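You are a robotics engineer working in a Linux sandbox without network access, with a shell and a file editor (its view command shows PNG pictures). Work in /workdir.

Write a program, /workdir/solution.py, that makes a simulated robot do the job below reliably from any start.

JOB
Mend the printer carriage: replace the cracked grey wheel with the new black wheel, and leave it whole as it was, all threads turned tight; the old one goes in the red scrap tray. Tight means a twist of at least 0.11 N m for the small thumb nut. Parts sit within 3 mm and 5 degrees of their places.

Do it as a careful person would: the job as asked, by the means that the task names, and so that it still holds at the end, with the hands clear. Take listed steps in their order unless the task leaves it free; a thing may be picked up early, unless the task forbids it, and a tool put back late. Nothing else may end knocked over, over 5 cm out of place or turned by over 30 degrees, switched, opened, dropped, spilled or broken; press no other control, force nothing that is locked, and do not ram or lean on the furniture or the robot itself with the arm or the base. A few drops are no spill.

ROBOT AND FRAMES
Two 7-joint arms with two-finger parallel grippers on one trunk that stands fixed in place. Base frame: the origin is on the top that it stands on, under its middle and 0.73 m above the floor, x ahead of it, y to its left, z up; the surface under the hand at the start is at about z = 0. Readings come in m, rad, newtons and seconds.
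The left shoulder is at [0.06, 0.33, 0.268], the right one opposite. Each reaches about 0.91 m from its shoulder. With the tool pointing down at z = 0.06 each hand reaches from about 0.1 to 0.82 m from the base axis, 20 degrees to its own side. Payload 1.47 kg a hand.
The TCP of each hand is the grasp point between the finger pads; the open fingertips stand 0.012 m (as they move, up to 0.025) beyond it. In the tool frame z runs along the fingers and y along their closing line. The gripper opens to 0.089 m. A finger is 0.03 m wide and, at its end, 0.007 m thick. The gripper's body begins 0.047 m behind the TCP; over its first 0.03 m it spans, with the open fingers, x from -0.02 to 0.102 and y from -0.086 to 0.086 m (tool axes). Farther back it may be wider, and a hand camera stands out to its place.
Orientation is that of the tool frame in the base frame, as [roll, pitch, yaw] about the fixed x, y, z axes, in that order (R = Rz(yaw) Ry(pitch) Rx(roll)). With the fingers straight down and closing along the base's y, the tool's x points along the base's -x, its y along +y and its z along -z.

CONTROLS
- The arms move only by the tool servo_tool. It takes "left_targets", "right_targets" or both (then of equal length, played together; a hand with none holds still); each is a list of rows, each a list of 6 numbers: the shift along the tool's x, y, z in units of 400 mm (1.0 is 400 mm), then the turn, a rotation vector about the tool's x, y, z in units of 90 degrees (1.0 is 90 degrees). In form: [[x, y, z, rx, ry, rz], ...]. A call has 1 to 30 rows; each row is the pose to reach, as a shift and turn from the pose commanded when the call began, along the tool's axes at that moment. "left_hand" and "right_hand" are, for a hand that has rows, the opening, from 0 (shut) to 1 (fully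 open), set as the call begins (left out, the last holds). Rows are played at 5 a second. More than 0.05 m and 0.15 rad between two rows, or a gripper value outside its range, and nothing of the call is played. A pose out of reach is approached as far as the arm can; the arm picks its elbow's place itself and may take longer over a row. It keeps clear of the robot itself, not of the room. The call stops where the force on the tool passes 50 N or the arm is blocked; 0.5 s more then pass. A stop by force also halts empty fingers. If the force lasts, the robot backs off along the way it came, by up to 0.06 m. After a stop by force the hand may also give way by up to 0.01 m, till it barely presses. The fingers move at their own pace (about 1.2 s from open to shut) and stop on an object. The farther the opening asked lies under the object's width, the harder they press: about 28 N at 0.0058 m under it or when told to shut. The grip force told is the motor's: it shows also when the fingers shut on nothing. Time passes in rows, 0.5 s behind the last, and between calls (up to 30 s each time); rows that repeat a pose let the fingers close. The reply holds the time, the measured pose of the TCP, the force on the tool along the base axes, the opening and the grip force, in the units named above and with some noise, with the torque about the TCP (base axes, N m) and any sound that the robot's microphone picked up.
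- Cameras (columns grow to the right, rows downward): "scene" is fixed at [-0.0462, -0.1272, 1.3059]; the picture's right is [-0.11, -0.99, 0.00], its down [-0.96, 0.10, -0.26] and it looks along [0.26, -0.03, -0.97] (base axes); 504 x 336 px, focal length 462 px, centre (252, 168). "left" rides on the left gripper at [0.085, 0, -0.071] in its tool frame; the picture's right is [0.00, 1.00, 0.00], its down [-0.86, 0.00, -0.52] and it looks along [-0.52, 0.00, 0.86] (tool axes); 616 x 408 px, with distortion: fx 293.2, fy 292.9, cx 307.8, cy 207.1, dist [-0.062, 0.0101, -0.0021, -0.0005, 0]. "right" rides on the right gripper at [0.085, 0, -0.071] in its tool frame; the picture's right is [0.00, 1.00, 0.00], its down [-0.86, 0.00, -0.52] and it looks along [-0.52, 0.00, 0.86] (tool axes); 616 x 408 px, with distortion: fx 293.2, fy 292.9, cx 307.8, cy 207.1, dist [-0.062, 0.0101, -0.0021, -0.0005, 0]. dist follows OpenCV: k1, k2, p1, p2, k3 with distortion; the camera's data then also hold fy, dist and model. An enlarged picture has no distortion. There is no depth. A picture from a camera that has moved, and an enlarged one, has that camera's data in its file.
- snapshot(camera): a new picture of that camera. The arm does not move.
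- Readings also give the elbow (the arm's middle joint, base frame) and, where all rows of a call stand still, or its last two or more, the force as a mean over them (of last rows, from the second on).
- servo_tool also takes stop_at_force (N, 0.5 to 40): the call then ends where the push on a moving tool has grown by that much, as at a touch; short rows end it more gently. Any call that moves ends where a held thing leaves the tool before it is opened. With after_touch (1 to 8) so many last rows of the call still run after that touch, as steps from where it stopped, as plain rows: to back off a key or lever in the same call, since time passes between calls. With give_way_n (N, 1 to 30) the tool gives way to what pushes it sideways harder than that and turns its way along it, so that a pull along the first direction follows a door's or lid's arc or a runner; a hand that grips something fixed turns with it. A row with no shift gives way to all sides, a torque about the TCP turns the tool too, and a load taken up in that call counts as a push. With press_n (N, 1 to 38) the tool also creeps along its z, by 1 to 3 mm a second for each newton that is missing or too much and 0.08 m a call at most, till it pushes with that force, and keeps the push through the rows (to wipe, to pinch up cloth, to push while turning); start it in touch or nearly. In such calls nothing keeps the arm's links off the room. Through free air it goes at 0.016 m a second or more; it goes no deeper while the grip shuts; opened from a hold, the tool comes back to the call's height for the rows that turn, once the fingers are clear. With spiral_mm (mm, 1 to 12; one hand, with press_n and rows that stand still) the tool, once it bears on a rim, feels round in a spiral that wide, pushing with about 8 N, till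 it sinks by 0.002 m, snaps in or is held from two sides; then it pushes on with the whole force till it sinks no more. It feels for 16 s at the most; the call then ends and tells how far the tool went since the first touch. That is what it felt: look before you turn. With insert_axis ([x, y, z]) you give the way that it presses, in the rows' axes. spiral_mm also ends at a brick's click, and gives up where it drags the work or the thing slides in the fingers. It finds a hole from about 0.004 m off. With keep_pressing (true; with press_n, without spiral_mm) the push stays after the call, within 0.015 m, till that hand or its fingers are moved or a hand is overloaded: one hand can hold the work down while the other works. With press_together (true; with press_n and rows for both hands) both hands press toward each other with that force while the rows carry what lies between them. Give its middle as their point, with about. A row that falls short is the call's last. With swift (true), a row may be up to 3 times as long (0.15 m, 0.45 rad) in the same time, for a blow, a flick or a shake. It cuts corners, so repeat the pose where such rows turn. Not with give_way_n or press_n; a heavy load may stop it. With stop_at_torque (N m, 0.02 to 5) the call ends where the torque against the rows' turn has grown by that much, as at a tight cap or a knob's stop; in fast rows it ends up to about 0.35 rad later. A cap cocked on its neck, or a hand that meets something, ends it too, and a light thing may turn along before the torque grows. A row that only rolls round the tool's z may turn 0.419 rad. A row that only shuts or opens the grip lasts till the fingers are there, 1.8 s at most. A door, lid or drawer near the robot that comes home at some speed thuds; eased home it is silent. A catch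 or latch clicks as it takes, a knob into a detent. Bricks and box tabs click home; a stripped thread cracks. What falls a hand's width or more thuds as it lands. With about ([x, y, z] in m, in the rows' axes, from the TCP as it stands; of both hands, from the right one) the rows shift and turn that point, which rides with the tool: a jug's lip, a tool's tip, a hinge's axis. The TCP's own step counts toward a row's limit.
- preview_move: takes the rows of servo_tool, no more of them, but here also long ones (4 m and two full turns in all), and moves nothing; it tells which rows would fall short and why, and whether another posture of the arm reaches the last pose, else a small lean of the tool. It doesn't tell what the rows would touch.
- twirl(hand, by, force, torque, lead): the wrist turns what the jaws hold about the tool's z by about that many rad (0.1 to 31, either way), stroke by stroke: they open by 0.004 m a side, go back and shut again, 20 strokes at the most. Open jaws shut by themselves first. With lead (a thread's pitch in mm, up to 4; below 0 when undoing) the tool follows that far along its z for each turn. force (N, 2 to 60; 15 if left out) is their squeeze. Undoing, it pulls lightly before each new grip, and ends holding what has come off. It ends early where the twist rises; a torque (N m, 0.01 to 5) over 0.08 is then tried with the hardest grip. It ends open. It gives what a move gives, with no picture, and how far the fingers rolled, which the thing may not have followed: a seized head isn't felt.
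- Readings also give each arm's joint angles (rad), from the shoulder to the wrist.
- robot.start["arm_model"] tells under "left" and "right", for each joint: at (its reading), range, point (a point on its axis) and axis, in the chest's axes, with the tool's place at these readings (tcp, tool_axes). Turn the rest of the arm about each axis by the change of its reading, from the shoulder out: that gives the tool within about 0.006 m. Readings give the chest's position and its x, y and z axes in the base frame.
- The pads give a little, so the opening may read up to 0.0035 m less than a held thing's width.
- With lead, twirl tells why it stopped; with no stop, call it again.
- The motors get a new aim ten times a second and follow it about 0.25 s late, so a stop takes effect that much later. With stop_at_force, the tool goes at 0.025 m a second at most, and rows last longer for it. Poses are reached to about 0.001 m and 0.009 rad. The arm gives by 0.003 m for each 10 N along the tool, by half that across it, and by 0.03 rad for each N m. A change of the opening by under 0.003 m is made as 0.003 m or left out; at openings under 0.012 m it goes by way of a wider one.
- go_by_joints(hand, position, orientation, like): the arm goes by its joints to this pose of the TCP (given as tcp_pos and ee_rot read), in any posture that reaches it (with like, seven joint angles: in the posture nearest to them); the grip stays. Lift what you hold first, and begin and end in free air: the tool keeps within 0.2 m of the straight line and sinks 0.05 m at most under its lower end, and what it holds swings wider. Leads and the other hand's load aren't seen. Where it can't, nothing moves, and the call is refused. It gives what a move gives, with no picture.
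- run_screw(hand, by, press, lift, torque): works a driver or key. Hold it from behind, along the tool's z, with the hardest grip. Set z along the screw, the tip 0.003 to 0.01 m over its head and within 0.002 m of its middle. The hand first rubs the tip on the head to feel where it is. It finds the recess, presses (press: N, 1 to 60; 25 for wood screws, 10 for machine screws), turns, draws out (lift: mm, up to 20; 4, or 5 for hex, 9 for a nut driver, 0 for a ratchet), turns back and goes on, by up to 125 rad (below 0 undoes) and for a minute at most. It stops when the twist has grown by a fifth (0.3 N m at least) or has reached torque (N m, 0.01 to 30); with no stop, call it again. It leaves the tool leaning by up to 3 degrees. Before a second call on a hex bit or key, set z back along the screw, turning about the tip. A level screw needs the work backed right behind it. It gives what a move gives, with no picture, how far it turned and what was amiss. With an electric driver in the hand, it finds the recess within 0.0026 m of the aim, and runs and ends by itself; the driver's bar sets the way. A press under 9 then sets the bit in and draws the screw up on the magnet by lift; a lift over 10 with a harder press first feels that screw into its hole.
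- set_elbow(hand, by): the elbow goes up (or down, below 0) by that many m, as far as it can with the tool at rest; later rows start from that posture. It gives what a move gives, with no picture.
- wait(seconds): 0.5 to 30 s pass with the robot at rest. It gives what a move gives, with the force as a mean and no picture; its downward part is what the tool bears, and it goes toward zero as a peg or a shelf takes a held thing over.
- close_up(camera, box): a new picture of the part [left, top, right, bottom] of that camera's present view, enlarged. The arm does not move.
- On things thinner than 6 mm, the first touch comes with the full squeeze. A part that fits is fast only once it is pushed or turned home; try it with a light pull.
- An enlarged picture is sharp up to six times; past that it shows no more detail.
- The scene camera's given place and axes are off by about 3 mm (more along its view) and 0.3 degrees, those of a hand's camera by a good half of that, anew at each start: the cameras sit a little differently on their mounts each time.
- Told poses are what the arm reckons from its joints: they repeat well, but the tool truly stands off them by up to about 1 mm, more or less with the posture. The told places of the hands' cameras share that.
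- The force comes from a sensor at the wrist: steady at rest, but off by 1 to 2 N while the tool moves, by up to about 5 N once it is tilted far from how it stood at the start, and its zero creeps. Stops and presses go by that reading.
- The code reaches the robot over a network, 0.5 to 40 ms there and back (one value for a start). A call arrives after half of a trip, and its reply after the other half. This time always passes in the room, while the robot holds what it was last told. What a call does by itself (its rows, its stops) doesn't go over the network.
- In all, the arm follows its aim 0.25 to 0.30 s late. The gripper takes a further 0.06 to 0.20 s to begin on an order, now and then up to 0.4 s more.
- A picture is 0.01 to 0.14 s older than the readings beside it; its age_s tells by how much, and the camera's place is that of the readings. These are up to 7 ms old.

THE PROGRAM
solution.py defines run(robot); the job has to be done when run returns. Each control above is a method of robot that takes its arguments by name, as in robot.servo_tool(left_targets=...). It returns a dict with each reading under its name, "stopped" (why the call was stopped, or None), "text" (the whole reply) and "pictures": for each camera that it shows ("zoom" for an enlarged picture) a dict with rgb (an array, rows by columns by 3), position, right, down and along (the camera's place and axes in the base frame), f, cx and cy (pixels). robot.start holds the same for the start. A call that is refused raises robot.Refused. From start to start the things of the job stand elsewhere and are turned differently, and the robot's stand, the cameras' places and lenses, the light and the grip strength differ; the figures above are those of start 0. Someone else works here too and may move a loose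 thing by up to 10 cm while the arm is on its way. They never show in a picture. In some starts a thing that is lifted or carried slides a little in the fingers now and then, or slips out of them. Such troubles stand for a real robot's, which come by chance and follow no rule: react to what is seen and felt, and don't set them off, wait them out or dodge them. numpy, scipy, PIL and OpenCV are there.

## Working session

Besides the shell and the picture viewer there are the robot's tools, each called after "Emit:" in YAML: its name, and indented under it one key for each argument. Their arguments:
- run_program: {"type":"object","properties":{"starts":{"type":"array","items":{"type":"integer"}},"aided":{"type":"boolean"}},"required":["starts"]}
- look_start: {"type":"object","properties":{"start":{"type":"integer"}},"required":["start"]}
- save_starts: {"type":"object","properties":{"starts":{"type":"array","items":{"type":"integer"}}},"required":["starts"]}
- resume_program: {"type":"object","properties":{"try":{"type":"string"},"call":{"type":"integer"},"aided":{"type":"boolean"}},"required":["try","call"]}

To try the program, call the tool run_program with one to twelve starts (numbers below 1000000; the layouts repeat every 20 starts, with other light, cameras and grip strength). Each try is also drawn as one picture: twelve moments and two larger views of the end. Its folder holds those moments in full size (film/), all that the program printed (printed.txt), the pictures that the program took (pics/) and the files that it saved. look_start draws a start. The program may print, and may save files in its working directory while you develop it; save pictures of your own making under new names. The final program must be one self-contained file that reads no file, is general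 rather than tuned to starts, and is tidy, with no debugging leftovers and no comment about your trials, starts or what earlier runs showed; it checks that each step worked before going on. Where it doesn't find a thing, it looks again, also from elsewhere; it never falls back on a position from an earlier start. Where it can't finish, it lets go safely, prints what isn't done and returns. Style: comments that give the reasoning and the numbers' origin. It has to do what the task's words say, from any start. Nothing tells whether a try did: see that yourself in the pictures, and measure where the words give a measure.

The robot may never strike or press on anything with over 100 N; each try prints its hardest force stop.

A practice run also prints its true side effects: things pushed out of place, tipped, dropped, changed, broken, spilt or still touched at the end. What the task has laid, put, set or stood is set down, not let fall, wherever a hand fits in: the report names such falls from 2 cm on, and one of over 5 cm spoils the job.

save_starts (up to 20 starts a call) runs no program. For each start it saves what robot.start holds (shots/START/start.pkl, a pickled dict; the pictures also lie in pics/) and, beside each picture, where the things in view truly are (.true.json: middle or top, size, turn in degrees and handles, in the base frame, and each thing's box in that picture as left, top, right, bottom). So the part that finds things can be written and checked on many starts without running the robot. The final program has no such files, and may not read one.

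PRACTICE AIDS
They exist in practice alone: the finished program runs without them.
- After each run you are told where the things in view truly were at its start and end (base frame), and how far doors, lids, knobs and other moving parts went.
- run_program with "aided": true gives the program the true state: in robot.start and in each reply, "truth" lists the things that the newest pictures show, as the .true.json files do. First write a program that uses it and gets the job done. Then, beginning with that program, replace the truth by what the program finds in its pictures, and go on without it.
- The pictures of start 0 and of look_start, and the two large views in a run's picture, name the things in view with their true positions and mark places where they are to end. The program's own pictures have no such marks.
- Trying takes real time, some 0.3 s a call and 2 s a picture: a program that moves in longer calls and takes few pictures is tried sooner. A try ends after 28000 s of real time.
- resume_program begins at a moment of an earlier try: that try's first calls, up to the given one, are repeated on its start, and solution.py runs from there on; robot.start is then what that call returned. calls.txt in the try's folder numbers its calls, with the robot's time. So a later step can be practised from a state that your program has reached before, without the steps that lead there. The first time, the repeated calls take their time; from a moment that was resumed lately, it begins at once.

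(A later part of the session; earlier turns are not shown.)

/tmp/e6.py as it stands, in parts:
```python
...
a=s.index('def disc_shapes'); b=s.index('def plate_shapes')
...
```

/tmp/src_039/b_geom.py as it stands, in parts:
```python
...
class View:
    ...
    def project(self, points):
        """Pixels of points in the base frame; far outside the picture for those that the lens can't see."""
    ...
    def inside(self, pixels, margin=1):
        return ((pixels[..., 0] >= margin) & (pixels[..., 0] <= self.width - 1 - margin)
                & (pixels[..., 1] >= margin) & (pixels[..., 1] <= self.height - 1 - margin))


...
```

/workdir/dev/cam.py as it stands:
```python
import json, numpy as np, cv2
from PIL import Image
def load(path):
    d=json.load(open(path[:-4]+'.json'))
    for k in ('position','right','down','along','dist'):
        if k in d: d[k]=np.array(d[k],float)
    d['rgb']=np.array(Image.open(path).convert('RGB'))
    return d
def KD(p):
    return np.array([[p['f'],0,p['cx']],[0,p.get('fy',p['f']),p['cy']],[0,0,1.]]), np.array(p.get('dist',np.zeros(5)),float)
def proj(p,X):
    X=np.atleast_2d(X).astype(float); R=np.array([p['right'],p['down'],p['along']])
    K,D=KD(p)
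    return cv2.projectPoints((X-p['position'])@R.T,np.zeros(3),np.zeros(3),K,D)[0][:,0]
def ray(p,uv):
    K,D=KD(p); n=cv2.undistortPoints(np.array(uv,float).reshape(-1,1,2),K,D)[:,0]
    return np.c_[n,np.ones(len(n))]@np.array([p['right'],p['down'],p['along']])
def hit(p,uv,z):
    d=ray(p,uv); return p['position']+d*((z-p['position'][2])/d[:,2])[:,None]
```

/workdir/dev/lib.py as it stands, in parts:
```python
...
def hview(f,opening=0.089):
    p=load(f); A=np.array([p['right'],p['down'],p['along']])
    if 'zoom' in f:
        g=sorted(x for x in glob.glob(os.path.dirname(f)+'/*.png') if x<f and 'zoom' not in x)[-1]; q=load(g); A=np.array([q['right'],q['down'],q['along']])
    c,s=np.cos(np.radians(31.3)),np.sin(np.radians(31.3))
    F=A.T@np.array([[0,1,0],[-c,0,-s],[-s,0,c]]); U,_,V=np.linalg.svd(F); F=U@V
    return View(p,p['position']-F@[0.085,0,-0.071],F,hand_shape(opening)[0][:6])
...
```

View /tmp/m222.png

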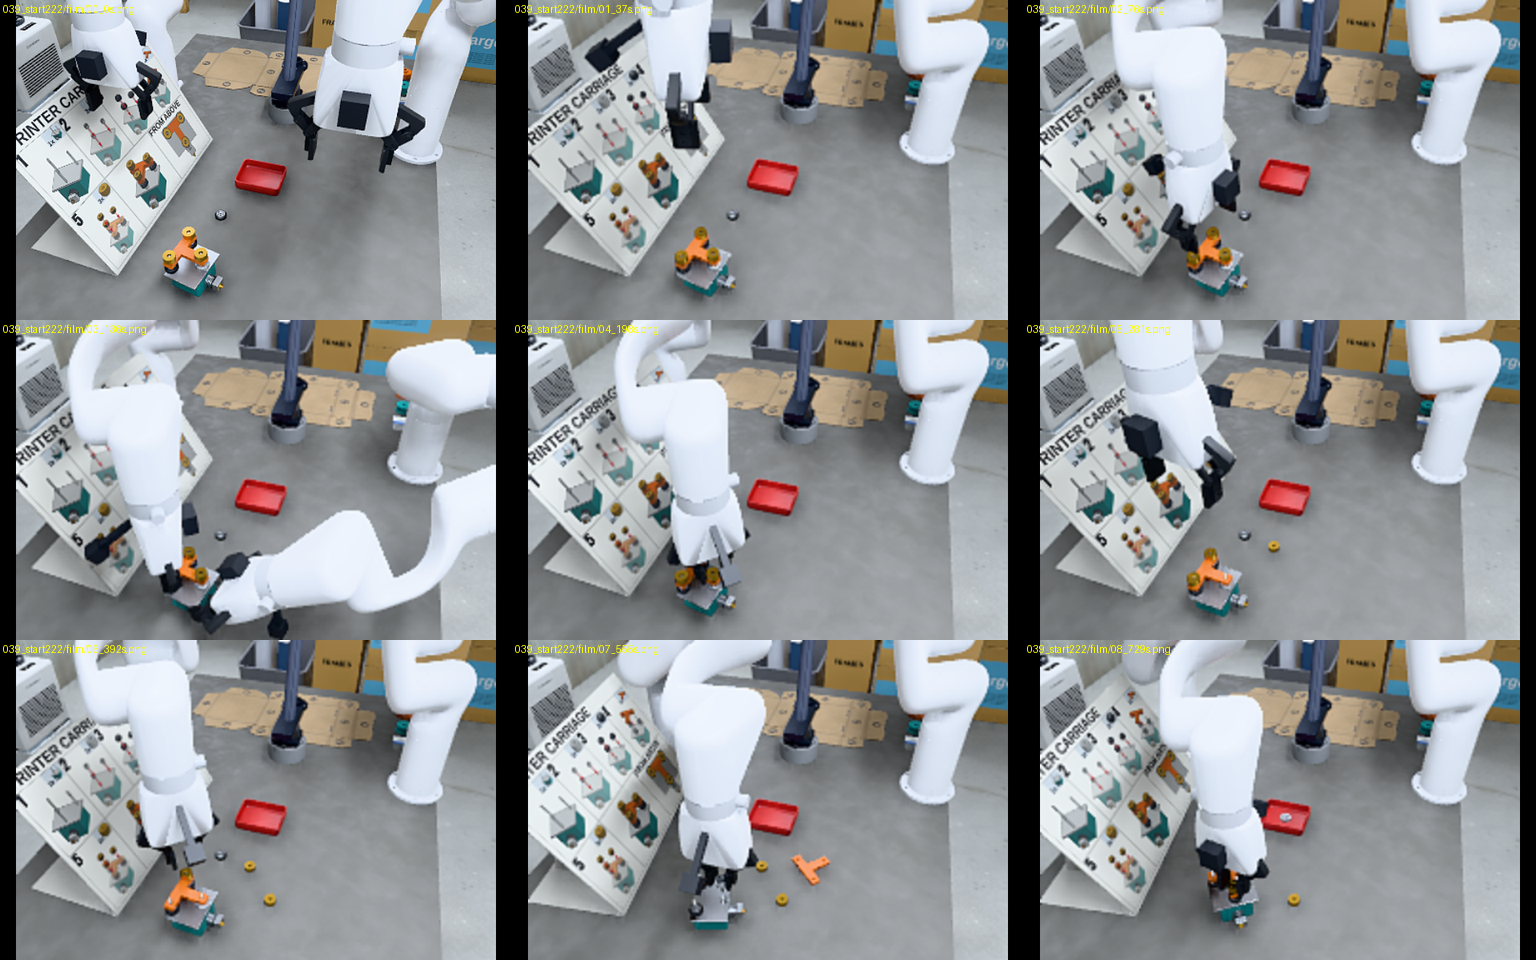

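View /tmp/m221.png

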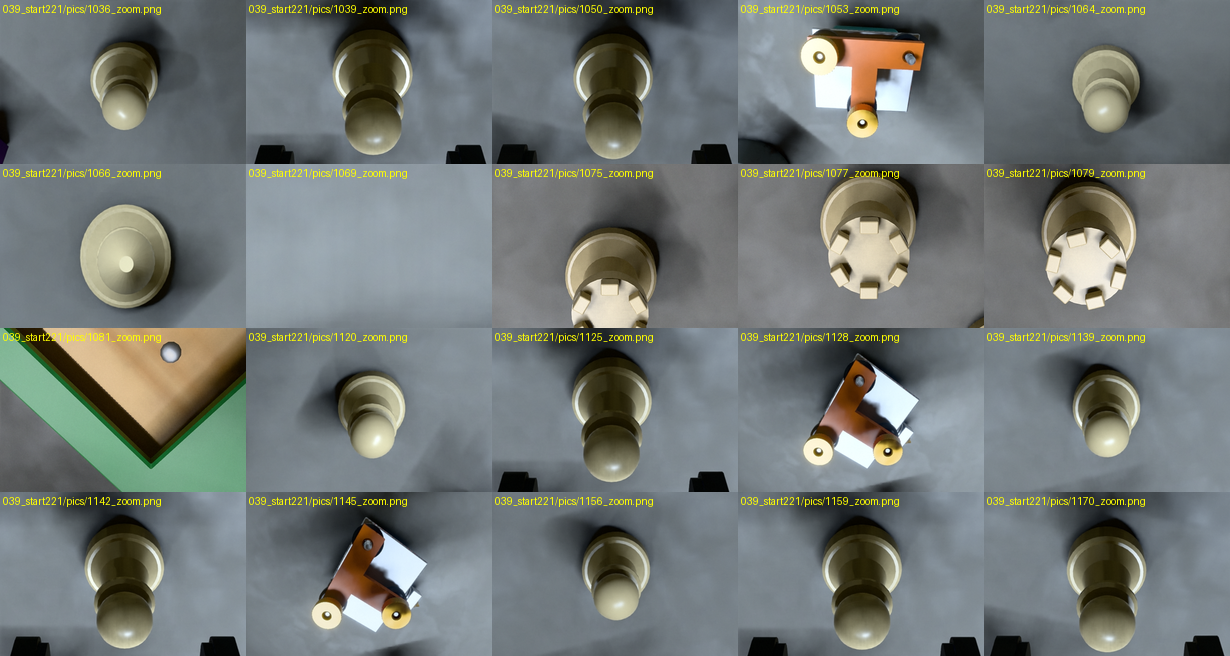

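```bash
cd /workdir && sed -n 1400,1490p solution.py; sed -n 1494,1518p solution.py; sed -n 1552,1645p solution.py
```

```text
SEEN = 0.5  # share of an outline that has to lie on edges; shadows and glare take some of it


def disc_shapes(radius, height, outlines, barrels):
    """The boxes and the outline of a nut or a wheel, for the ways that it can lie."""
    return {"upright": ([((-radius, -radius, 0), (radius, radius, height))], Model(outlines)),
            "on its side": ([((-radius, -height / 2, 0), (radius, height / 2, 2 * radius))], SideModel(barrels))}


def wheel_shapes():
    return disc_shapes(WHEEL_RADIUS, WHEEL_HEIGHT, wheel_outlines(), [(WHEEL_RADIUS, -0.003, 0.003)])


def nut_shapes():
    half, shoulder = NUT_HEIGHT / 2, NUT_HEIGHT - BOSS_HEIGHT
    shapes = disc_shapes(NUT_RADIUS, NUT_HEIGHT, nut_outlines(),
                         [(NUT_RADIUS, -half, shoulder - half), (BOSS_RADIUS, shoulder - half, half)])
    underside = [circle((0, 0), z, radius) for z, radius in ((shoulder, 0.0107), (NUT_HEIGHT, 0.0071), (NUT_HEIGHT, 0.00365))]
    return {**shapes, "upside down": (shapes["upright"][0], Model(underside))}


def plate_shapes():
    blocks = [((-0.0085, -0.0085, 0), (0.0085, 0.0345, PLATE_HEIGHT)), ((-0.037, 0.0345, 0), (0.037, 0.0515, PLATE_HEIGHT))]
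    bosses = [circle(xy, PLATE_HEIGHT, radius) for xy in STUDS for radius in (0.004, 0.0057)]
    return {"upright": (blocks, Model(plate_outlines())),
            "upside down": (blocks, Model([polygon(PLATE_OUTLINE, PLATE_HEIGHT - BOSS_HEIGHT), *bosses]))}


def tray_blocks():
    (x, y), z, wall = TRAY_HALF, TRAY_HEIGHT, 0.003
    return [((-x, -y, 0), (x, y, 0)), ((-x, -y, 0), (wall - x, y, z)), ((x - wall, -y, 0), (x, y, z)),
            ((-x, -y, 0), (x, wall - y, z)), ((-x, y - wall, 0), (x, y, z))]


class Bench:
    def __init__(self, robot):
        readings = dict(robot.start)
        left, right = self.arms = [Arm(robot, name, readings) for name in ("left", "right")]
        left.other, right.other, self.arm = right, left, right  # self.arm is the one at work
        self.feet = np.array([arm.kinematics.foot for arm in self.arms])
        # The carriage is pinched by its deck, between the nozzle and the two wheels that stand flush with its edges.
        body, nozzle = ((-0.040, -0.012, 0), (0.040, 0.055, 0.096)), ((-0.016, -0.040, 0), (0.016, -0.012, 0.050))
        self.carriage = Thing("carriage", "carriage", {"upright": ([body, nozzle], None)},
                              2 * DECK_HALF[0], (0, 0.006, DECK_Z - 0.004))
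        self.tray = Thing("scrap tray", "tray", {"upright": (tray_blocks(), None)})
        # The plate is pinched by the T's stem, with the fingers just short of its bar.
        self.plate = Thing("back plate", "plate", plate_shapes(), PLATE_WIDTH, (0, 0.016, TIP_ABOVE), PLATE_SEAT)
        self.nuts = [Thing(f"thumb nut {stud + 1}", "nut", nut_shapes(), 2 * NUT_RADIUS, seat=NUT_SEAT, stud=stud)
                     for stud in range(3)]
        self.old, self.new = (Thing(kind, kind, wheel_shapes(), 2 * WHEEL_RADIUS, seat=WHEEL_SEAT)
                              for kind in ("grey wheel", "black wheel"))
        for part in (self.old, self.plate, *self.nuts):
            part.foot = part.seat
        self.things = [self.carriage, self.tray, self.new, self.old, self.plate, *self.nuts]
        self.boards, self.bare, self.surveys = [], np.zeros(MAP_SHAPE[:2], bool), 0
        self.set_room(np.zeros(MAP_SHAPE[:2]))

    def set_room(self, heights):
        self.room = self.arms[0].room = self.arms[1].room = Room(heights, self.things)

    def employ(self, arm):
        """Makes an arm the one at work, with the other one out of its way."""
        if not arm.other.rest() and not (arm.rest() and arm.other.rest()):
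            raise Stuck(f"the {arm.other.name} arm can't get out of the way")
        self.arm = arm

    def missing(self):
        return [thing for thing in self.things
                if thing.pose is None and thing.foot is None and not any(arm.load is thing for arm in self.arms)]

    def on_stud(self, part, foot=None):
        """A part's pose on the carriage."""
        pose = self.carriage.pose
        return np.r_[placed(pose, at(STUDS[part.stud], part.foot if foot is None else foot)), pose[3:]]

    # ---- seeing

    def carriage_models(self):
        """Its outline with the parts that are on it; then also with the missing ones, which may have fallen back on."""
        for fallen in [[]] + [[part] for part in self.missing() if part.seat and part.last_seen is not None]:
            feet = {part: part.seat if part in fallen else part.foot for part in self.things}
            wheels = [stud != self.old.stud or bool(feet[self.old] or feet[self.new]) for stud in range(3)]
            yield carriage_model(wheels, bool(feet[self.plate]), [feet[nut] for nut in self.nuts])

    def see(self, thing, guess):
        """Looks for a thing up to 0.012 m from a pose, and sets or clears its pose. Returns the picture."""
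        arm, thing.pose, thing.last_seen = self.arm, None, guess[:2]
        if thing is self.tray:  # it has no sharp edges, and there is room to spare in it
            view = arm.snapshot()
            thing.pose = next((pose for score, pose in likely_places("tray", [view], self.boards)
                               if score > 0.35 and same_place(pose, guess, 0.04, np.inf)), None)
            models, guess = list(self.carriage_models()), upright_pose(guess, arm.table_z, guess[5])
        view, turn = arm.close_up(models[0], guess, 0.016), 0.0 if thing.round else 0.3
        fits = [(*fit_level(view, model, guess, turn, arm.doubt), model) for model in models]
        pose, support, thing.model = max(fits, key=lambda item: item[1])
        if support > SEEN:
            thing.pose = pose
        return view

    def see_lying(self, part, guess):
        """Lays a loose part the way that fits the picture best; returns that fit's pose and support."""
        view, fits = self.arm.close_up(part.shapes["upright"][1], guess, 0.016), []
        for lying in sorted(part.shapes, reverse=True):  # the side comes last: it takes long, and is seldom needed
            part.lay(lying)
            turn, yaws = 0.0 if part.round else 0.3, [guess[5]]
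            if lying == "on its side":
                yaws = ALL_ROUND[::2] if max(fits)[0] < 0.8 else []
            for yaw in yaws:
                pose, support = fit_level(view, part.model, np.r_[guess[:5], yaw], turn, self.arm.doubt)
                fits.append((support - 0.1 * (lying == "on its side"), lying, tuple(pose)))  # of many tries, one fits by chance
        support, lying, pose = max(fits)
        part.lay(lying)
        return np.array(pose), support

    def see_on_stud(self, part):
        """Looks whether a part is on its stud, and how high. The carriage has to be in view."""
    # ---- finding

    def hover(self, xy, z, yaws=ALL_ROUND):
        """Brings a camera over a place: that of the arm at work if it gets there."""
        for arm in (self.arm, self.arm.other):
            self.employ(arm)
            if arm.hover(xy, z, yaws):
                return True
        return False

    def inspect(self, thing, pose):
        """Looks from above whether a thing is at a place, and which way up.

        Glare can wash out its edges, and other things' edges can fit the few lines of a disc's side by chance.
        Neither lasts from another side: a poor look is taken again from there, and a side has to be seen twice.
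        """
        thing.pose, thing.last_seen, yaws, on_side = None, pose[:2], ALL_ROUND, []
        for _ in range(3):
            if not self.hover(pose, 0.2, yaws):
                return
            if len(thing.shapes) == 1:
                self.see(thing, pose)
                return
            found, support = self.see_lying(thing, pose)
            again = any(np.linalg.norm((found - first)[:2]) < 0.006 and abs(np.sin((found - first)[5])) < 0.25 for first in on_side)
            if support > SEEN and (again or thing.lying != "on its side"):
                thing.pose = found
                return
            if support > SEEN:
                on_side.append(found)
            elif support < 0.3 and not on_side:  # bare table, or nothing like it
                return
            yaws = [yaw for yaw in yaws if abs(wrap(yaw - yaw_of(self.arm.frame))) > 1.2]

    def try_places(self, thing, views):
        """Takes a close look at the likeliest places of a thing in some pictures, till it is found."""
        kind = "open carriage" if thing is self.carriage and self.plate.foot is None else thing.kind
        others = [other for other in self.things if other.pose is not None and other is not self.tray]
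        places = [pose for _, pose in likely_places(kind, views, self.boards)
                  if not on_robot(pose[None, :2], self.feet, 0.07)[0]
                  and all(other.gap_to(at(pose, 0.005)[None])[0] > 0 for other in others)]
        for pose in places[:6]:
            if self.tray.pose is not None and self.tray.gap_to(pose[None, :3])[0] < 0.001:
                pose[2] = TRAY_FLOOR
            self.inspect(thing, pose)
            if thing.pose is not None:
                return
        thing.last_seen = places[0][:2] if places else None

    def survey(self):
        """Each hand takes a row of pictures over its half of the bench; each survey takes another row."""
        x, sweeps = (0.33, 0.40, 0.27)[self.surveys % 3], []
        self.surveys += 1
        for arm in self.arms:
            self.employ(arm)
            if not arm.rest():
                raise Stuck(f"the {arm.name} arm can't get to its side of the bench")
            sweeps.append([])
            for y in np.linspace(0.49, 0.04, 8):
                arm.move(at((x, y * arm.side), HIGH_Z), tool_frame(arm.side * np.pi / 2), step=0.04)
                sweeps[-1].append(arm.snapshot())
        views, points = sweeps[0] + sweeps[1], raised_points(sweeps, self.feet)
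        self.boards = leaning_boards(points)
        self.bare |= bare_table(views, self.boards, self.feet, self.things)
        self.set_room(height_map(self.bare, points, self.boards))
        nearer = []
        for thing in self.missing():
            self.try_places(thing, views)
            nearer.append(self.arm.snapshot())  # from nearer, a soft shadow no longer looks like an edge
        self.bare |= bare_table(nearer or views, self.boards, self.feet, self.things)
        self.set_room(height_map(self.bare, points, self.boards))

    def find(self, thing):
        """Finds a thing that has been moved or dropped: on its stud, round where it last was, then anywhere."""
        arm = self.arm
        if thing in self.missing() and thing.seat and thing.last_seen is not None:
            self.look_at_carriage()
            if np.linalg.norm(self.on_stud(thing, 0)[:2] - thing.last_seen) < 0.03:
                self.see_on_stud(thing)
        if thing in self.missing() and thing.last_seen is not None:
            near, views = thing.last_seen, []
            for quarter in range(3):  # from three sides, since the fingers and the carriage hide some of the table
                yaws = yaw_of(self.arm.frame) + (np.radians([100, -100, 60, -60]) if quarter else ALL_ROUND)
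                if self.hover(near, 0.3, yaws):
                    views.append(self.arm.snapshot())
            if views:
                self.try_places(thing, views)
        for _ in range(2):
            if thing in self.missing():
                self.survey()
        self.employ(arm)
        if thing in self.missing():
            raise Stuck(f"the {thing.name} is nowhere to be seen")
```

```bash
cd /workdir && sed -n 403,598p solution.py; sed -n 660,688p solution.py
```

```text
FINE = 5  # top views have five cells to one of the height map


@functools.lru_cache(1)
def top_grid():
    x, y = (MAP_LOW[i] + (np.arange(MAP_SHAPE[i] * FINE) + 0.5) * MAP_CELL / FINE for i in (0, 1))
    return np.stack(np.meshgrid(x, y, indexing="ij"), -1)


@functools.lru_cache(16)
def own_hand(view):
    """The pixels that the camera's own gripper covers."""
    mask = np.zeros((view.height, view.width), np.uint8)
    for low, high in view.hiders:
        corners = np.array(list(itertools.product(*zip(low - 0.002, high + 0.002))))
        corners[:, 2] = np.maximum(corners[:, 2], -0.05)  # what lies farther back is out of the picture
        pixels = view.project(view.position + corners @ view.frame.T)
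        cv2.fillConvexPoly(mask, cv2.convexHull(pixels[pixels[:, 0] > -5e3].astype(np.int32)), 1)
    return mask > 0


@functools.lru_cache(16)
def balanced(view):
    """The picture divided by the grey table's colour, which takes out exposure and colour cast."""
    x, y = np.meshgrid(np.arange(0.08, 0.45, 0.005), np.arange(-0.45, 0.45, 0.005))
    pixels = view.project(np.stack([x, y, 0 * x], -1))
    columns, rows = pixels[view.inside(pixels)].astype(int).T
    colours = view.rgb[rows, columns][~own_hand(view)[rows, columns]] if len(rows) > 200 else view.rgb.reshape(-1, 3)
    colours = colours[colours.min(1) > 0.65 * colours.max(1)]
    return view.rgb.astype(np.float32) / np.maximum(np.median(colours, axis=0), 10).astype(np.float32)


class Board:
    """A leaflet that leans back on its stand, from points on its printed side."""

    def __init__(self, points):
        middle = points.mean(0)
        normal = np.linalg.svd(points - middle, full_matrices=False)[2][2]
        self.normal = normal * np.sign(normal[2])
        self.offset = self.normal @ middle
        self.along = np.cross(UP, self.normal) / np.hypot(*self.normal[:2])
        # The sheet reaches up to 0.03 m beyond its print on each side, and 0.27 m up.
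        self.first, self.last = np.percentile(points @ self.along, [0.3, 99.7]) + [-0.03, 0.03]
        # It is 0.42 m wide; if less was seen, the rest lies outward, beyond the pictures.
        missing = max(0.0, 0.45 - (self.last - self.first))
        if self.first + self.last > 0:
            self.last += missing
        else:
            self.first -= missing

    def height(self, xy):
        """Its height over places on the table, 0 beside it."""
        z, along = (self.offset - xy @ self.normal[:2]) / self.normal[2], xy @ self.along[:2]
        return np.where((along > self.first) & (along < self.last) & (z < 0.35), np.clip(z + 0.015, 0, 0.28), 0.0)

    def hides(self, eye, points):
        before, behind = eye @ self.normal - self.offset, points @ self.normal - self.offset
        crossing = eye + (points - eye) * (before / np.where(before == behind, 1, before - behind))[..., None]
        height = self.height(crossing[..., :2])
        return (height > 0) & (crossing[..., 2] < eye[2]) & ((before * behind < 0) | (self.height(points[..., :2]) > 0))


def top_views(views, boards, z, likeness):
    """For each view, likeness(colours) laid out on the level z, and a weight that favours steep views."""
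    grid = top_grid()
    points = np.dstack([grid, np.full(grid.shape[:2], z)])
    for view in views:
        pixels = view.project(points).astype(np.float32)
        values = cv2.remap(likeness(balanced(view)).astype(np.float32), pixels, None, cv2.INTER_LINEAR)
        hidden = cv2.remap(own_hand(view).astype(np.uint8), pixels, None, cv2.INTER_NEAREST)
        for board in boards:
            hidden |= board.hides(view.origin, points)
        steep = (view.origin[2] - z) / np.linalg.norm(points - view.origin, axis=-1)
        yield values, (view.inside(pixels, 2) & (hidden == 0) & (steep > 0.5)) * steep ** 4


def fused(views, boards, z, likeness):
    """The weighted mean of the top views. What few of them show, and at a slant, counts for less."""
    total, weights = 0.0, 0.03 * len(views)
    for values, weight in top_views(views, boards, z, likeness):
        total, weights = total + values * weight, weights + weight
    return (total / weights).astype(np.float32)


def warmth(rgb):
    """How far a colour is from grey toward red or yellow, and its hue between red (0) and yellow (1)."""
    red, green, blue = np.moveaxis(rgb, -1, 0)
    return (red - blue) / (red + blue + 0.2), (green - blue) / np.maximum(red - blue, 1e-3)


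def is_orange_or_brass(rgb):
    strength, hue = warmth(rgb)
    return ramp(strength, 0.06, 0.2) * ramp(hue, 0.12, 0.25)


def is_brass(rgb):
    strength, hue = warmth(rgb)
    return ramp(strength, 0.04, 0.14) * ramp(hue, 0.45, 0.6)


def is_red(rgb):
    strength, hue = warmth(rgb)
    return ramp(strength, 0.1, 0.25) * ramp(hue, 0.25, 0.12)


def contrast(rgb):
    """Brightness against the surroundings, which shadows and glare on the table leave alone."""
    grey = rgb.mean(-1)
    around = cv2.medianBlur(np.clip(grey * 80, 1, 255).astype(np.uint8), 61) / 80
    return grey / around


def is_colourless(rgb):
    smooth = cv2.GaussianBlur(rgb, (0, 0), 1.0)
    return ramp(np.ptp(smooth, axis=-1) / (smooth.mean(-1) + 0.4), 0.35, 0.22)


def is_dark(rgb):
    return ramp(contrast(rgb), 0.9, 0.6) * is_colourless(rgb)


def is_marked(rgb):
    return ramp(np.abs(np.log(contrast(rgb) + 0.01)), 0.1, 0.3) * is_colourless(rgb)


def in_plate(local):
    x, y = np.abs(local[..., 0]), local[..., 1]
    return ((x < 0.009) & (y > -0.009) & (y < 0.052)) | ((x < 0.037) & (y > 0.034) & (y < 0.052))


def from_studs(local):
    return np.linalg.norm(local[..., None, :] - STUDS, axis=-1).min(-1)


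def in_plate_with_nuts(local):
    return in_plate(local) | (from_studs(local) < NUT_RADIUS)


def in_tyres(local):
    return (from_studs(local) > 0.008) & (from_studs(local) < WHEEL_RADIUS)


def in_ring(inner, outer):
    return lambda local: np.abs(np.linalg.norm(local, axis=-1) - (inner + outer) / 2) <= (outer - inner) / 2


def in_tray(local):
    return (np.abs(local) < TRAY_HALF).all(-1)


# kind: (level that it shows at, its colour, its shape, the yaws to try in degrees)
LOOKS = {"carriage": (0.081, is_orange_or_brass, in_plate_with_nuts, range(0, 360, 8)),
         "open carriage": (0.061, is_dark, in_tyres, range(0, 360, 8)),
         "plate": (0.009, is_orange_or_brass, in_plate, range(0, 360, 8)),
         "nut": (0.009, is_brass, in_ring(0, NUT_RADIUS), [0]),
         "black wheel": (0.007, is_dark, in_ring(0.008, WHEEL_RADIUS), [0]),
         "grey wheel": (0.007, is_marked, in_ring(0, WHEEL_RADIUS), [0]),
         "tray": (0.018, is_red, in_tray, range(0, 180, 6))}


def likely_places(kind, views, boards):
    """Scores and poses where the kind's colour fills its shape and not the border round it, best first."""
    z, likeness, shape, yaws = LOOKS[kind]
    picture = fused(views, boards, z, likeness)
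    ticks = np.arange(-40, 41) * MAP_CELL / FINE
    offsets = np.stack(np.meshgrid(ticks, ticks, indexing="ij"), -1)
    scores = []
    for yaw in np.radians(yaws):
        inside = shape(offsets @ rot_z(yaw)[:2, :2])
        away = ndimage.distance_transform_edt(~ndimage.binary_fill_holes(inside))
        border = (away > 1.5) & (away < 7)
        scores.append(cv2.filter2D(picture, -1, (inside / inside.sum() - border / border.sum()).astype(np.float32)))
    best, turn = np.max(scores, axis=0), np.argmax(scores, axis=0)
    if "wheel" in kind:  # any dark spot would pass for a wheel, but a loose wheel has bare table round it
        border = in_ring(0.02, 0.028)(offsets)
        best *= np.abs(cv2.filter2D(fused(views, boards, 0.0, is_table), -1, border / border.sum())) ** 0.5
    peaks = np.argwhere((best == ndimage.maximum_filter(best, 15)) & (best > 0.12))
    grid = top_grid()
    found = [(best[i, j], upright_pose(grid[i, j], 0.0, np.radians(yaws[turn[i, j]]))) for i, j in peaks]
    return sorted(found, key=lambda item: -item[0])


def is_table(rgb):
    """Smooth, without colour, and neither as white as paper nor as dark as the mast."""
    grey = cv2.GaussianBlur(rgb.mean(-1), (0, 0), 1.2)
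    smooth = cv2.GaussianBlur(rgb, (0, 0), 1.2)
    slope = np.hypot(*np.gradient(np.log(grey + 0.1)))
    plain = (slope < 0.035) & (np.ptp(smooth, axis=-1) < 0.06 + 0.12 * grey) & (grey > 0.3) & (grey < 1.5)
    return ndimage.binary_opening(plain, iterations=2)


def stereo_points(first, second):
    """Corners followed from one picture into the next and back, as points in space."""
    greys = [cv2.equalizeHist(cv2.cvtColor(v.rgb, cv2.COLOR_RGB2GRAY)) for v in (first, second)]
    plain = cv2.cvtColor(first.rgb, cv2.COLOR_RGB2GRAY)
    corners = cv2.goodFeaturesToTrack(plain, 1500, 0.01, 4, mask=(~own_hand(first)).astype(np.uint8))
def coarse(fine):
    return fine.reshape(MAP_SHAPE[0], FINE, MAP_SHAPE[1], FINE, *fine.shape[2:]).mean((1, 3))


def bare_table(views, boards, feet, things):
    """The cells that a view shows bare; also those of the robot and the job's things, which have shapes of their own."""
    shown = sum((values > 0.9) * (weight > 0) for values, weight in top_views(views, boards, 0.0, is_table))
    grid = coarse(top_grid())
    bare = (coarse(shown >= 1) > 0.7) | on_robot(grid.reshape(-1, 2), feet, 0.085).reshape(MAP_SHAPE[:2])
    for thing in things:
        if thing.pose is not None:  # its shadow is about half as wide as it is high
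            bare |= thing.gap_to(np.dstack([grid, np.full(bare.shape, 0.005)])) < max(0.025, 0.45 * thing.blocks[..., 2].max())
    return bare


def height_map(bare, points, boards):
    grid = coarse(top_grid())
    bare = ~ndimage.binary_opening(~bare, np.ones((2, 2)))  # slivers are shadows' edges
    for board in boards:
        points = points[np.abs(points @ board.normal - board.offset) > 0.02]
    cells = ((points[:, :2] - MAP_LOW[:2]) / MAP_CELL).astype(int)
    within = ((cells >= 0) & (cells < MAP_SHAPE[:2])).all(1)
    # Whatever hides the table counts as 0.08 m high at least, a little over the small things on the bench.
    heights = np.full(MAP_SHAPE[:2], 0.08)
    np.maximum.at(heights, tuple(cells[within].T), points[within, 2] + 0.01)
    heights = np.where(bare, 0.0, ndimage.maximum_filter(heights, 3))
    for board in boards:
        heights = np.where(board.height(grid) > 0, board.height(grid), heights)
    return heights
```

```bash
cd /workdir && cat dev/dbg.py; sed -n 1,40p dev/t21.py
```

```text
# ======== development wrapper ========
import time as _time, traceback as _tb
_log=open('log.txt','w',buffering=1); _t0=_time.time(); _S={'clock':0,'n':0,'depth':0,'truth':None}
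np.set_printoptions(suppress=True,linewidth=200,precision=4)
def L(*a): print(f"{_S['n']} {_S['clock']:.0f} {_time.time()-_t0:.0f}|"+' '*_S['depth'],*a,file=_log)
def _f(x):
    if isinstance(x,(Thing,Arm)): return x.name
    if isinstance(x,np.ndarray): return str(x.round(4)) if x.ndim==1 else f'<yaw {np.degrees(yaw_of(x)):.0f} z {x[:,2].round(2)}>' if x.shape==(3,3) else '<arr>'
    if isinstance(x,(float,np.floating)): return f'{x:.4f}'
    if isinstance(x,tuple): return '('+', '.join(map(_f,x))+')'
    if isinstance(x,list): return f'<{len(x)}>'
    if isinstance(x,(int,str,bool,np.bool_)) or x is None: return str(x)[:20]
    return '.'
def _trace(cls,name,m='>'):
    f=getattr(cls,name)
    def g(self,*a,**k):
        L(m,name,getattr(self,'name',''),*map(_f,a)); _S['depth']+=1
        try:
            r=f(self,*a,**k)
            if r is not None and not isinstance(r,View): L('=' if m=='>' else '~',_f(r))
            return r
        except Stuck as e:
            if not hasattr(e,'told'): L('!!',e); e.told=1
            raise
        except Exception as e:
            if not hasattr(e,'told'): L('!! BUG',_tb.format_exc()[-700:]); print('BUG'); e.told=1
            raise
        finally: _S['depth']-=1
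    setattr(cls,name,g)
for n in 'find_all survey try_places find see see_on_stud see_in_hand approach come_down calibrate grab pick_up fetch lower park shift go_home turn_over take pick_up_anyhow inspect make_room carry_to hold let_go loosen tighten run_nut unscrew screw_down draw_off lift_off take_off pick_out_old in_tray scrap thread_on put_on'.split():
    if hasattr(Job,n): _trace(Job,n)
for n in 'travel jump'.split(): _trace(Arm,n,'~')
_call=Arm.call
def call(self,control,**k):
    t=_time.time()
    try: r=_call(self,control,**k)
    except Stuck as e: L('!! REFUSED',self.name,control,str(e)[:400],np.round(k.get('like',[]),2)); raise
    _S['n']+=1; _S['clock']=r.get('clock',_S['clock']); h=self.name
    if control in('snapshot','close_up'):
        tr=[(x['name'].split()[-1][:2] if 'grey' not in x['name'] else 'GW')+' '+','.join(str(round(v*1000)) for v in x.get('centre',x.get('top')))+f"/{x.get('yaw',0):.0f}"+(f"/t{x['tilt']}" if x.get('tilt') else '') for x in r.get('truth',[]) if any(w in x['name'] for w in('head','nut','wheel','back plate','tray'))]
        L('@',control[:4],h[0],' '.join(tr))
    else:
        ex=[l for l in r['text'].split('\n') if not l.startswith(('left_','right_','chest','clock')) and 'joints allow' not in l]
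        o={a:(round(b,3) if isinstance(b,float) else b) for a,b in k.items() if 'targets' not in a and a not in('position','orientation','like','hand')}
        if h+'_targets' in k: o['n']=len(k[h+'_targets'])
        c=lambda v,m=1,d=1:','.join(f'{x*m:.{d}f}' for x in v)
        L('#',control[:2],h[0],' '.join(f'{a.split("_")[-1]}={b}' for a,b in o.items()),'P',c(r[h+'_tcp_pos'],1000),f'{np.degrees(yaw_of(self.frame)):.0f}','F',c(r.get(h+'_mean force',r[h+'_wrist_force'])),'T',r[h+'_torque'][2],'w',r[h+'_width'],' '.join(ex)[:300],'|J',c(r[h+'_joint angles'],1,2))
    return r
Arm.call=call
_fit=fit
def fit(view,model,pose,free,reach=0.0,turn=0.0):
    p,s=_fit(view,model,pose,free,reach,turn); L('fit',','.join(f'{x*1000:.1f}' for x in p[:3]),f'{np.degrees(p[5]):.1f}','d',','.join(f'{x*1000:.1f}' for x in p-pose),f's {s:.2f}'); return p,s
_cal=calibrate
def calibrate(v,m,p):
    e,q=_cal(v,m,p); L('calib',(e*1000).round(2),q.round(4)); return e,q
_ts=tyre_shade
def tyre_shade(v,p):
    s=_ts(v,p); L('shade',round(s,2)); return s
_plans=Job.plans
def plans(self,swing):
    P=_plans(self,swing); L('plans',self.carriage.pose.round(3),[(p.worker.name[0],p.side,int(np.degrees(p.slope)+.5),round(float(p.gap)*1000),'R'*p.roomy) for p in P[:6]]); return P
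Job.plans=plans
_att=Job.attempt
import pickle as _pk
def _save(j):
    T=j.things; ix=lambda x,l:None if x is None else l.index(x)
    st={k:v for k,v in j.arm.robot.start.items() if k not in('pictures','truth')}; st['pictures']=getattr(j,'_pics',None) or {h:dict(j.arm.robot.start['pictures'][h],rgb=None) for h in('left','right')}
    _pk.dump(dict(start=getattr(j,'_start',st),things=[{k:v for k,v in t.__dict__.items() if k in('pose','foot','last_seen','stud','lying')} for t in T],
      arms=[dict(mount_error=a.mount_error,table_z=a.table_z,calibrated=a.calibrated,aim=a.aim,grasp=a.grasp,load=ix(a.load,T)) for a in j.arms],
      H=j.room.heights,bare=j.bare,boards=[b.__dict__ for b in j.boards],surveys=j.surveys,arm=ix(j.arm,j.arms),worker=ix(j.worker,j.arms),home=j.home,
      loose=[ix(n,T) for n in j.loose],tight=[ix(n,T) for n in j.tight],step=_S.get('step',0),n=_S['n']),open(f"ck{_S['n']}.pkl",'wb'))
def _restore(robot,S):
    st=dict(S['start']); st['pictures']={h:dict(p,rgb=np.zeros((408,616,3),np.uint8)) for h,p in st['pictures'].items()}
    j=Job(SimpleNamespace(start=st)); j._start=S['start']; j._pics=S['start']['pictures']; T=j.things
    for t,d in zip(T,S['things']): t.__dict__.update(d)
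    for a,d in zip(j.arms,S['arms']): a.__dict__.update(d); a.robot=robot; a.load=None if d['load'] is None else T[d['load']]
    j.arm.readings.update(robot.start); j.bare,j.surveys,j.home=S['bare'],S['surveys'],S['home']; j.boards=[]
    for d in S['boards']: x=Board.__new__(Board); x.__dict__.update(d); j.boards.append(x)
    j.set_room(S['H']); j.arm=j.arms[S['arm']]; j.worker=None if S['worker'] is None else j.arms[S['worker']]
    j.loose,j.tight=[T[i] for i in S['loose']],[T[i] for i in S['tight']]; _S['n'],_S['step']=S['n'],S['step']
    return j
def attempt(self,step,tries=TRIES):
    _save(self); r=_att(self,step,tries); _S['step']=_S.get('step',0)+1; return r
Job.attempt=attempt
_steps=Job.steps
Job.steps=lambda self:STEPS(_steps(self))
_run=run
def run(robot):
    try:
        if 'CK' in globals():
            import base64,zlib; S=_pk.loads(zlib.decompress(base64.b64decode(CK))); j=_restore(robot,S)
            if 'experiment' in globals(): experiment(j)
            else:
                try:
                    for _,step in j.steps()[S['step']:]: j.attempt(step)
                except Stuck as e: print('Not done',e)
                j.clear_away()
        else: _run(robot)
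    except Exception: L(_tb.format_exc()); print(_tb.format_exc()[-500:])
    print(f"calls {_S['n']} clock {_S['clock']} real {_time.time()-_t0:.0f}")
exec(open('/workdir/dev/off.py').read())
def from_ck(f,k):
    S=pickle.load(open(f,'rb')); r=FakeRobot(k%20); st=dict(S['start']); st['pictures']=r.start['pictures']; r.start.update(st); j=Job(r)
    for t,d in zip(j.things,S['things']): t.__dict__.update(d); t.lay(t.lying)
    j.boards=[]
    for d in S['boards']: x=Board.__new__(Board); x.__dict__.update(d); j.boards.append(x)
    j.set_room(S['H']); rest_arms(j); j.arm=j.arms[S['arm']]; j.worker=None if S['worker'] is None else j.arms[S['worker']]; return j
```

```bash
cd /workdir && cat dev/off.py | head -40; sed -n 246,288p solution.py; python - <<'E'
import json,glob,os
import numpy as np
fs=sorted(glob.glob('runs/039_start221/pics/*.json'),key=lambda f:int(os.path.basename(f).split('_')[0]))
print(open(fs[-1]).read()[:600])
for f in fs:
    n=int(os.path.basename(f).split('_')[0])
    if 740<n<900:
        d=json.load(open(f)); p=np.array(d['position']); a=np.array(d['along']); t=p-a*p[2]/a[2]
        print(os.path.basename(f)[:-5],p.round(2),t[:2].round(2),end=' | ')
E
```

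```text
exec(open('/workdir/dev/lib.py').read())
np.set_printoptions(suppress=True,precision=3,linewidth=200)
class FakeRobot:
    class Refused(Exception): pass
    def __init__(s,k): s.start=start(k)
def truth_poses(k):
    T=things(k); out={}
    nuts=[t for t in T if 'thumb nut' in t['name']]
    return T
LAY={0:((.30,-.095),-32,(.097,.053),(.302,-.234)),1:((.202,-.018),-49,(.333,-.068),(.336,-.215)),2:((.554,-.02),169,(.396,-.046),(.272,.004)),3:((.338,-.093),-128,(.152,-.199),(.408,-.26)),4:((.247,-.304),-17,(.293,.001),(.405,-.102)),5:((.318,-.188),-50,(.261,-.073),(.274,-.328)),6:((.332,-.159),-107,(.12,-.191),(.3,-.31)),7:((.191,-.083),-55,(.175,.109),(.339,-.182)),8:((.274,-.278),-66,(.188,-.099),(.16,-.177)),9:((.377,-.087),-160,(.392,.041),(.24,-.087)),10:((.203,-.24),-171,(.153,.046),(.237,-.093)),11:((.147,.003),-90,(.27,-.062),(.26,-.145)),12:((.368,-.093),-57,(.21,-.248),(.31,-.269)),13:((.218,-.074),-46,(.225,-.365),(.306,-.24)),14:((.124,-.117),-90,(.331,-.233),(.369,-.141)),15:((.295,-.152),-104,(.346,-.001),(.133,-.149)),16:((.206,.158),-136,(.339,-.004),(.193,-.048)),17:((.348,-.093),-124,(.155,-.108),(.195,-.265)),18:((.277,-.099),-85,(.133,-.191),(.213,-.281)),19:((.287,-.234),-98,(.38,-.173),(.3,-.36))}
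def job(k):
    j=Job(FakeRobot(k)); c,yaw,w,t=LAY[k]
    j.carriage.pose=upright_pose(c,0,np.radians(yaw)); j.new.pose=upright_pose(w)
    ty=[x for x in things(k) if 'tray' in x['name'] and 'scrap' in x['name']]
    j.tray.pose=upright_pose(t,0,np.radians(ty[0].get('yaw',0)) if ty else 0)
    f=f'/tmp/room{k}.pkl'
    if not os.path.exists(f):
        S=sweeps(k); pts=raised_points(S,j.feet); b=leaning_boards(pts)
        pickle.dump((pts,[x.__dict__ for x in b],height_map(bare_table(S[0]+S[1],b,j.feet,j.things),pts,b)),open(f,'wb'))
    j.pts,b,H=pickle.load(open(f,'rb')); j.boards=[]
    for d in b: x=Board.__new__(Board); x.__dict__.update(d); j.boards.append(x)
    j.set_room(H)
    for a in j.arms:
        p,F=a.kinematics.forward(a.rest_joints)[:2]; a.readings[a.name+'_joint angles']=a.rest_joints; a.readings[a.name+'_tcp_pos']=p; a.readings[a.name+'_ee_rot']=Rotation.from_matrix(F).as_euler('xyz'); a.aim=(p,F)
    return j
def draw(j,extra=(),s=5):
    H=j.room.heights; im=np.dstack([np.clip(255-H/0.3*255-(H>0)*40,0,255).astype(np.uint8)]*3); im=cv2.resize(im,None,fx=s,fy=s,interpolation=cv2.INTER_NEAREST)
    P=lambda p:(int((p[1]-MAP_LOW[1])/MAP_CELL*s),int((p[0]-MAP_LOW[0])/MAP_CELL*s))
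    for t in j.things:
        if t.pose is not None: cv2.polylines(im,[cv2.convexHull(np.array([P(c) for c in placed(t.pose,t.corners())],np.int32))],True,(255,0,0) if t is j.tray else (255,140,0) if t is j.carriage else (0,0,200),1)
    for f in j.feet: cv2.circle(im,P(f),int(5.2*s),(0,150,0),1)
    cv2.circle(im,P((0,0)),int(5.2*s),(0,150,0),1)
    for p,c in extra: cv2.circle(im,P(p),2,c,-1)
    return np.ascontiguousarray(im[::-1,::-1])
R2={int(d.split('start')[1]):d for d in glob.glob('/workdir/runs/019_start*')}
def rest_arms(j):
    for a in j.arms:
        p,F=a.kinematics.forward(a.rest_joints)[:2]; a.readings[a.name+'_joint angles']=a.rest_joints; a.readings[a.name+'_tcp_pos']=p; a.readings[a.name+'_ee_rot']=Rotation.from_matrix(F).as_euler('xyz'); a.aim=(p,F)
def sweeps2(d): return [[hview(f) for f in sorted(glob.glob(d+f'/pics/*_{h}.png'))[1:9]] for h in ('left','right')]
def job2(k):

    def gap_to_self(self):
        """From the hand and its wrist to the column and the upper arm."""
        centres, radii = self.centres[:self.trunk], self.radii[:self.trunk]
        return min(ball_gap(self.points, centres, radii).min(),
                   (ball_gap(self.centres[-6:], centres, radii) - self.radii[-6:]).min())


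class Room:
    """What the arms keep clear of: the top, the robot's mast, a height map, and the job's things as boxes."""

    def __init__(self, heights, things):
        self.heights, self.things = heights, things
        empty = (np.arange(MAP_SHAPE[2]) + 0.5) * MAP_CELL > heights[..., None]
        empty[0, 0, 0] = False  # a distance field needs one filled cell
        outside, inside = (ndimage.distance_transform_edt(cells) - 0.5 for cells in (empty, ~empty))
        self.field = np.where(empty, outside, -inside) * MAP_CELL

    def mapped_gap(self, points):
        cells = (points - MAP_LOW) / MAP_CELL - 0.5
        beyond = np.linalg.norm(cells - np.clip(cells, 0, np.array(MAP_SHAPE) - 1), axis=1) * MAP_CELL
        return ndimage.map_coordinates(self.field, cells.T, order=1, mode="nearest") + beyond / 2

    def allow_for(self, middle, radius):
        """The map is drawn wide. Round a part that lies within its margin, takes back what the part takes up."""
        lacking = radius + 0.002 - self.mapped_gap(middle[None])[0]
        if lacking > 0:
            cells = MAP_LOW + (np.moveaxis(np.indices(MAP_SHAPE), 0, -1) + 0.5) * MAP_CELL
            self.field += lacking * ramp(np.linalg.norm(cells - middle, axis=-1), 0.14, 0.08)

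    def gap_to(self, points, skip=()):
        gaps = [self.mapped_gap(points),
                # The mast between the arms: its foot, its flat head and the pole that leans back from it.
                np.maximum(np.hypot(points[:, 0], points[:, 1]) - 0.052, points[:, 2] - 0.09),
                box_gap(points, np.array([-0.13, -0.026, 0.085]), np.array([0.076, 0.026, 0.109])),
                rod_gap(points, (-0.005, 0, 0.11), (-0.20, 0, 0.70), 0.028)]
        gaps += [thing.gap_to(points) for thing in self.things if thing.pose is not None and thing not in skip]
        return np.min(gaps, axis=0)

    def gap(self, stance, skip=()):
        """The least clearance of an arm. Its fingers may come down to the top; nothing else may."""
        centres, radii = stance.centres[stance.trunk:], stance.radii[stance.trunk:]
        return min(self.gap_to(stance.points, skip).min(), (self.gap_to(centres) - radii).min(),
{"position": [0.4524, 0.2969, 0.1575], "right": [0.2636, -0.9646, 0.0055], "down": [-0.8245, -0.2223, 0.5204], "along": [-0.5008, -0.1416, -0.8539], "f": 1320.7, "cx": 306.9, "cy": 214.5, "age_s": 0.033}
743_zoom [ 0.24 -0.03  0.24] [0.11 0.04] | 746_right [0.37 0.27 0.37] [0.16 0.33] | 748_right [0.37 0.27 0.37] [0.21 0.12] | 750_right [0.37 0.27 0.37] [0.43 0.06] | 754_zoom [0.35 0.35 0.27] [0.39 0.2 ] | 756_zoom [0.44 0.31 0.27] [0.3  0.23] | 760_zoom [0.32 0.32 0.16] [0.38 0.26] | 763_zoom [0.15 0.04 0.24] [ 0.26 -0.07] | 766_right [0.37 0.28 0.37] [0.52 0.12] | 768_right [0.37 0.28 0.37] [0.31 0.06] | 770_right [0.37 0.27 0.37] [0.15 0.21] | 774_zoom [0.45 0.29 0.27] [0.29 0.25] | 776_zoom [0.45 0.27 0.27] [0.29 0.23] | 778_zoom [ 0.19 -0.06  0.27] [ 0.05 -0.14] | 784_zoom [0.48 0.43 0.27] [0.4  0.29] | 787_zoom [0.46 0.41 0.27] [0.38 0.27] | 789_zoom [0.5  0.32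 0.27] [0.34 0.36] | 791_zoom [0.26 0.65 0.27] [0.15 0.54] | 795_left [0.4  0.58 0.43] [0.4  0.32] | 797_left [0.4  0.51 0.43] [0.4  0.25] | 799_left [0.4  0.45 0.43] [0.4  0.18] | 801_left [0.4  0.38 0.43] [0.4  0.12] | 803_left [0.4  0.32 0.43] [0.4  0.06] | 805_left [0.4  0.25 0.43] [ 0.4  -0.01] | 807_left [0.4  0.19 0.43] [ 0.4  -0.07] | 809_left [0.4  0.13 0.43] [ 0.4  -0.14] | 812_right [ 0.4  -0.57  0.43] [ 0.4  -0.31] | 814_right [ 0.4  -0.51  0.43] [ 0.4  -0.25] | 816_right [ 0.4  -0.45  0.43] [ 0.4  -0.19] | 818_right [ 0.4  -0.38  0.43] [ 0.4  -0.12] | 820_right [ 0.4  -0.32  0.43] [ 0.4  -0.06] | 822_right [ 0.4  -0.25  0.43] [0.4  0.01] | 824_right [ 0.4  -0.19  0.43] [0.4  0.07] | 826_right [ 0.4  -0.12  0.43] [0.4  0.14] | 830_zoom [0.41 0.2  0.27] [0.33 0.34] | 831_right [0.41 0.2  0.27] [0.33 0.34] | 835_zoom [0.44 0.25 0.16] [0.35 0.27] | 847_left [0.27 0.58 0.43] [0.27 0.31] | 849_left [0.27 0.51 0.43] [0.27 0.25] | 851_left [0.27 0.45 0.43] [0.27 0.19] | 853_left [0.27 0.38 0.43] [0.27 0.12] | 855_left [0.27 0.32 0.43] [0.27 0.06] | 857_left [0.27 0.25 0.43] [ 0.27 -0.01] | 859_left [0.27 0.19 0.43] [ 0.27 -0.07] | 861_left [0.27 0.13 0.43] [ 0.27 -0.13] | 864_right [ 0.27 -0.57  0.43] [ 0.27 -0.31] | 866_right [ 0.27 -0.51  0.43] [ 0.27 -0.25] | 868_right [ 0.27 -0.45  0.43] [ 0.27 -0.19] | 870_right [ 0.27 -0.38  0.43] [ 0.27 -0.12] | 872_right [ 0.27 -0.32  0.43] [ 0.27 -0.06] | 874_right [ 0.27 -0.25  0.43] [0.27 0.01] | 876_right [ 0.27 -0.19  0.43] [0.27 0.07] | 878_right [ 0.27 -0.13  0.43] [0.27 0.14] | 882_zoom [0.46 0.27 0.16] [0.36 0.27] | 896_zoom [0.45 0.29 0.16] [0.36 0.27] | 899_zoom [0.23 0.04 0.24] [ 0.13 -0.07] | 
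```

```bash
cd /workdir && cat dev/lib.py | head -30; cat > /tmp/t1.py <<'E'
exec(open('/workdir/dev/off.py').read())
d='/workdir/runs/039_start221/pics/'
fs=sorted([f for f in glob.glob(d+'*.png') if 'zoom' not in f and 'scene' not in f],key=lambda f:int(os.path.basename(f).split('_')[0]))
P=np.array([0.454,-0.106,0.011]); ims=[]; names=[]
for f in fs:
    n=int(os.path.basename(f).split('_')[0])
    if n<1: continue
    v=hview(f); px=v.project(P[None])[0]
    if not v.inside(px[None],25)[0]: continue
    u,w=px.astype(int); c=cv2.resize(v.rgb[w-24:w+24,u-24:u+24],None,fx=2.5,fy=2.5,interpolation=cv2.INTER_CUBIC)
    cv2.putText(c,str(n),(2,12),0,0.45,(255,255,0)); ims.append(c)
print(len(ims))
ims=ims[:72]
while len(ims)%12: ims.append(ims[0]*0)
Image.fromarray(np.vstack([np.hstack(ims[i:i+12]) for i in range(0,len(ims),12)])).save('/tmp/nut.png')
E
python /tmp/t1.py
```

```text
import sys,glob,os,json,pickle,time; sys.path.insert(0,'/workdir/dev')
from cam import load
from PIL import Image
for f in sorted(glob.glob('/workdir/src/[a-m]_*.py')): exec(compile(open(f).read(),f,'exec'))
RUNS={int(d.split('start')[1]):d for d in glob.glob('/workdir/runs/01[34]_start*')}
def pics(k,pat='*'): return [f for f in sorted(glob.glob(RUNS[k]+f'/pics/{pat}.png')) if not os.path.basename(f).startswith('000')]
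def things(k): return json.load(open(f'/workdir/shots/{k}/pics/000_scene.true.json'))['things']
def start(k): return pickle.load(open(f'/workdir/shots/{k}/start.pkl','rb'))
def grid(ims,cols,path='/tmp/m.png'):
    h=max(i.shape[0] for i in ims); w=max(i.shape[1] for i in ims); M=np.zeros((h*((len(ims)+cols-1)//cols),w*cols,3),np.uint8)
    for k,i in enumerate(ims): M[k//cols*h:k//cols*h+i.shape[0],k%cols*w:k%cols*w+i.shape[1]]=i if i.ndim==3 else i[...,None]
    Image.fromarray(M).save(path)
def hview(f,opening=0.089):
    p=load(f); A=np.array([p['right'],p['down'],p['along']])
    if 'zoom' in f:
        g=sorted(x for x in glob.glob(os.path.dirname(f)+'/*.png') if x<f and 'zoom' not in x)[-1]; q=load(g); A=np.array([q['right'],q['down'],q['along']])
    c,s=np.cos(np.radians(31.3)),np.sin(np.radians(31.3))
    F=A.T@np.array([[0,1,0],[-c,0,-s],[-s,0,c]]); U,_,V=np.linalg.svd(F); F=U@V
    return View(p,p['position']-F@[0.085,0,-0.071],F,hand_shape(opening)[0][:6])
def sweeps(k): return [[hview(f) for f in pics(k,'*_'+h)[:6]] for h in ('left','right')]
115
```

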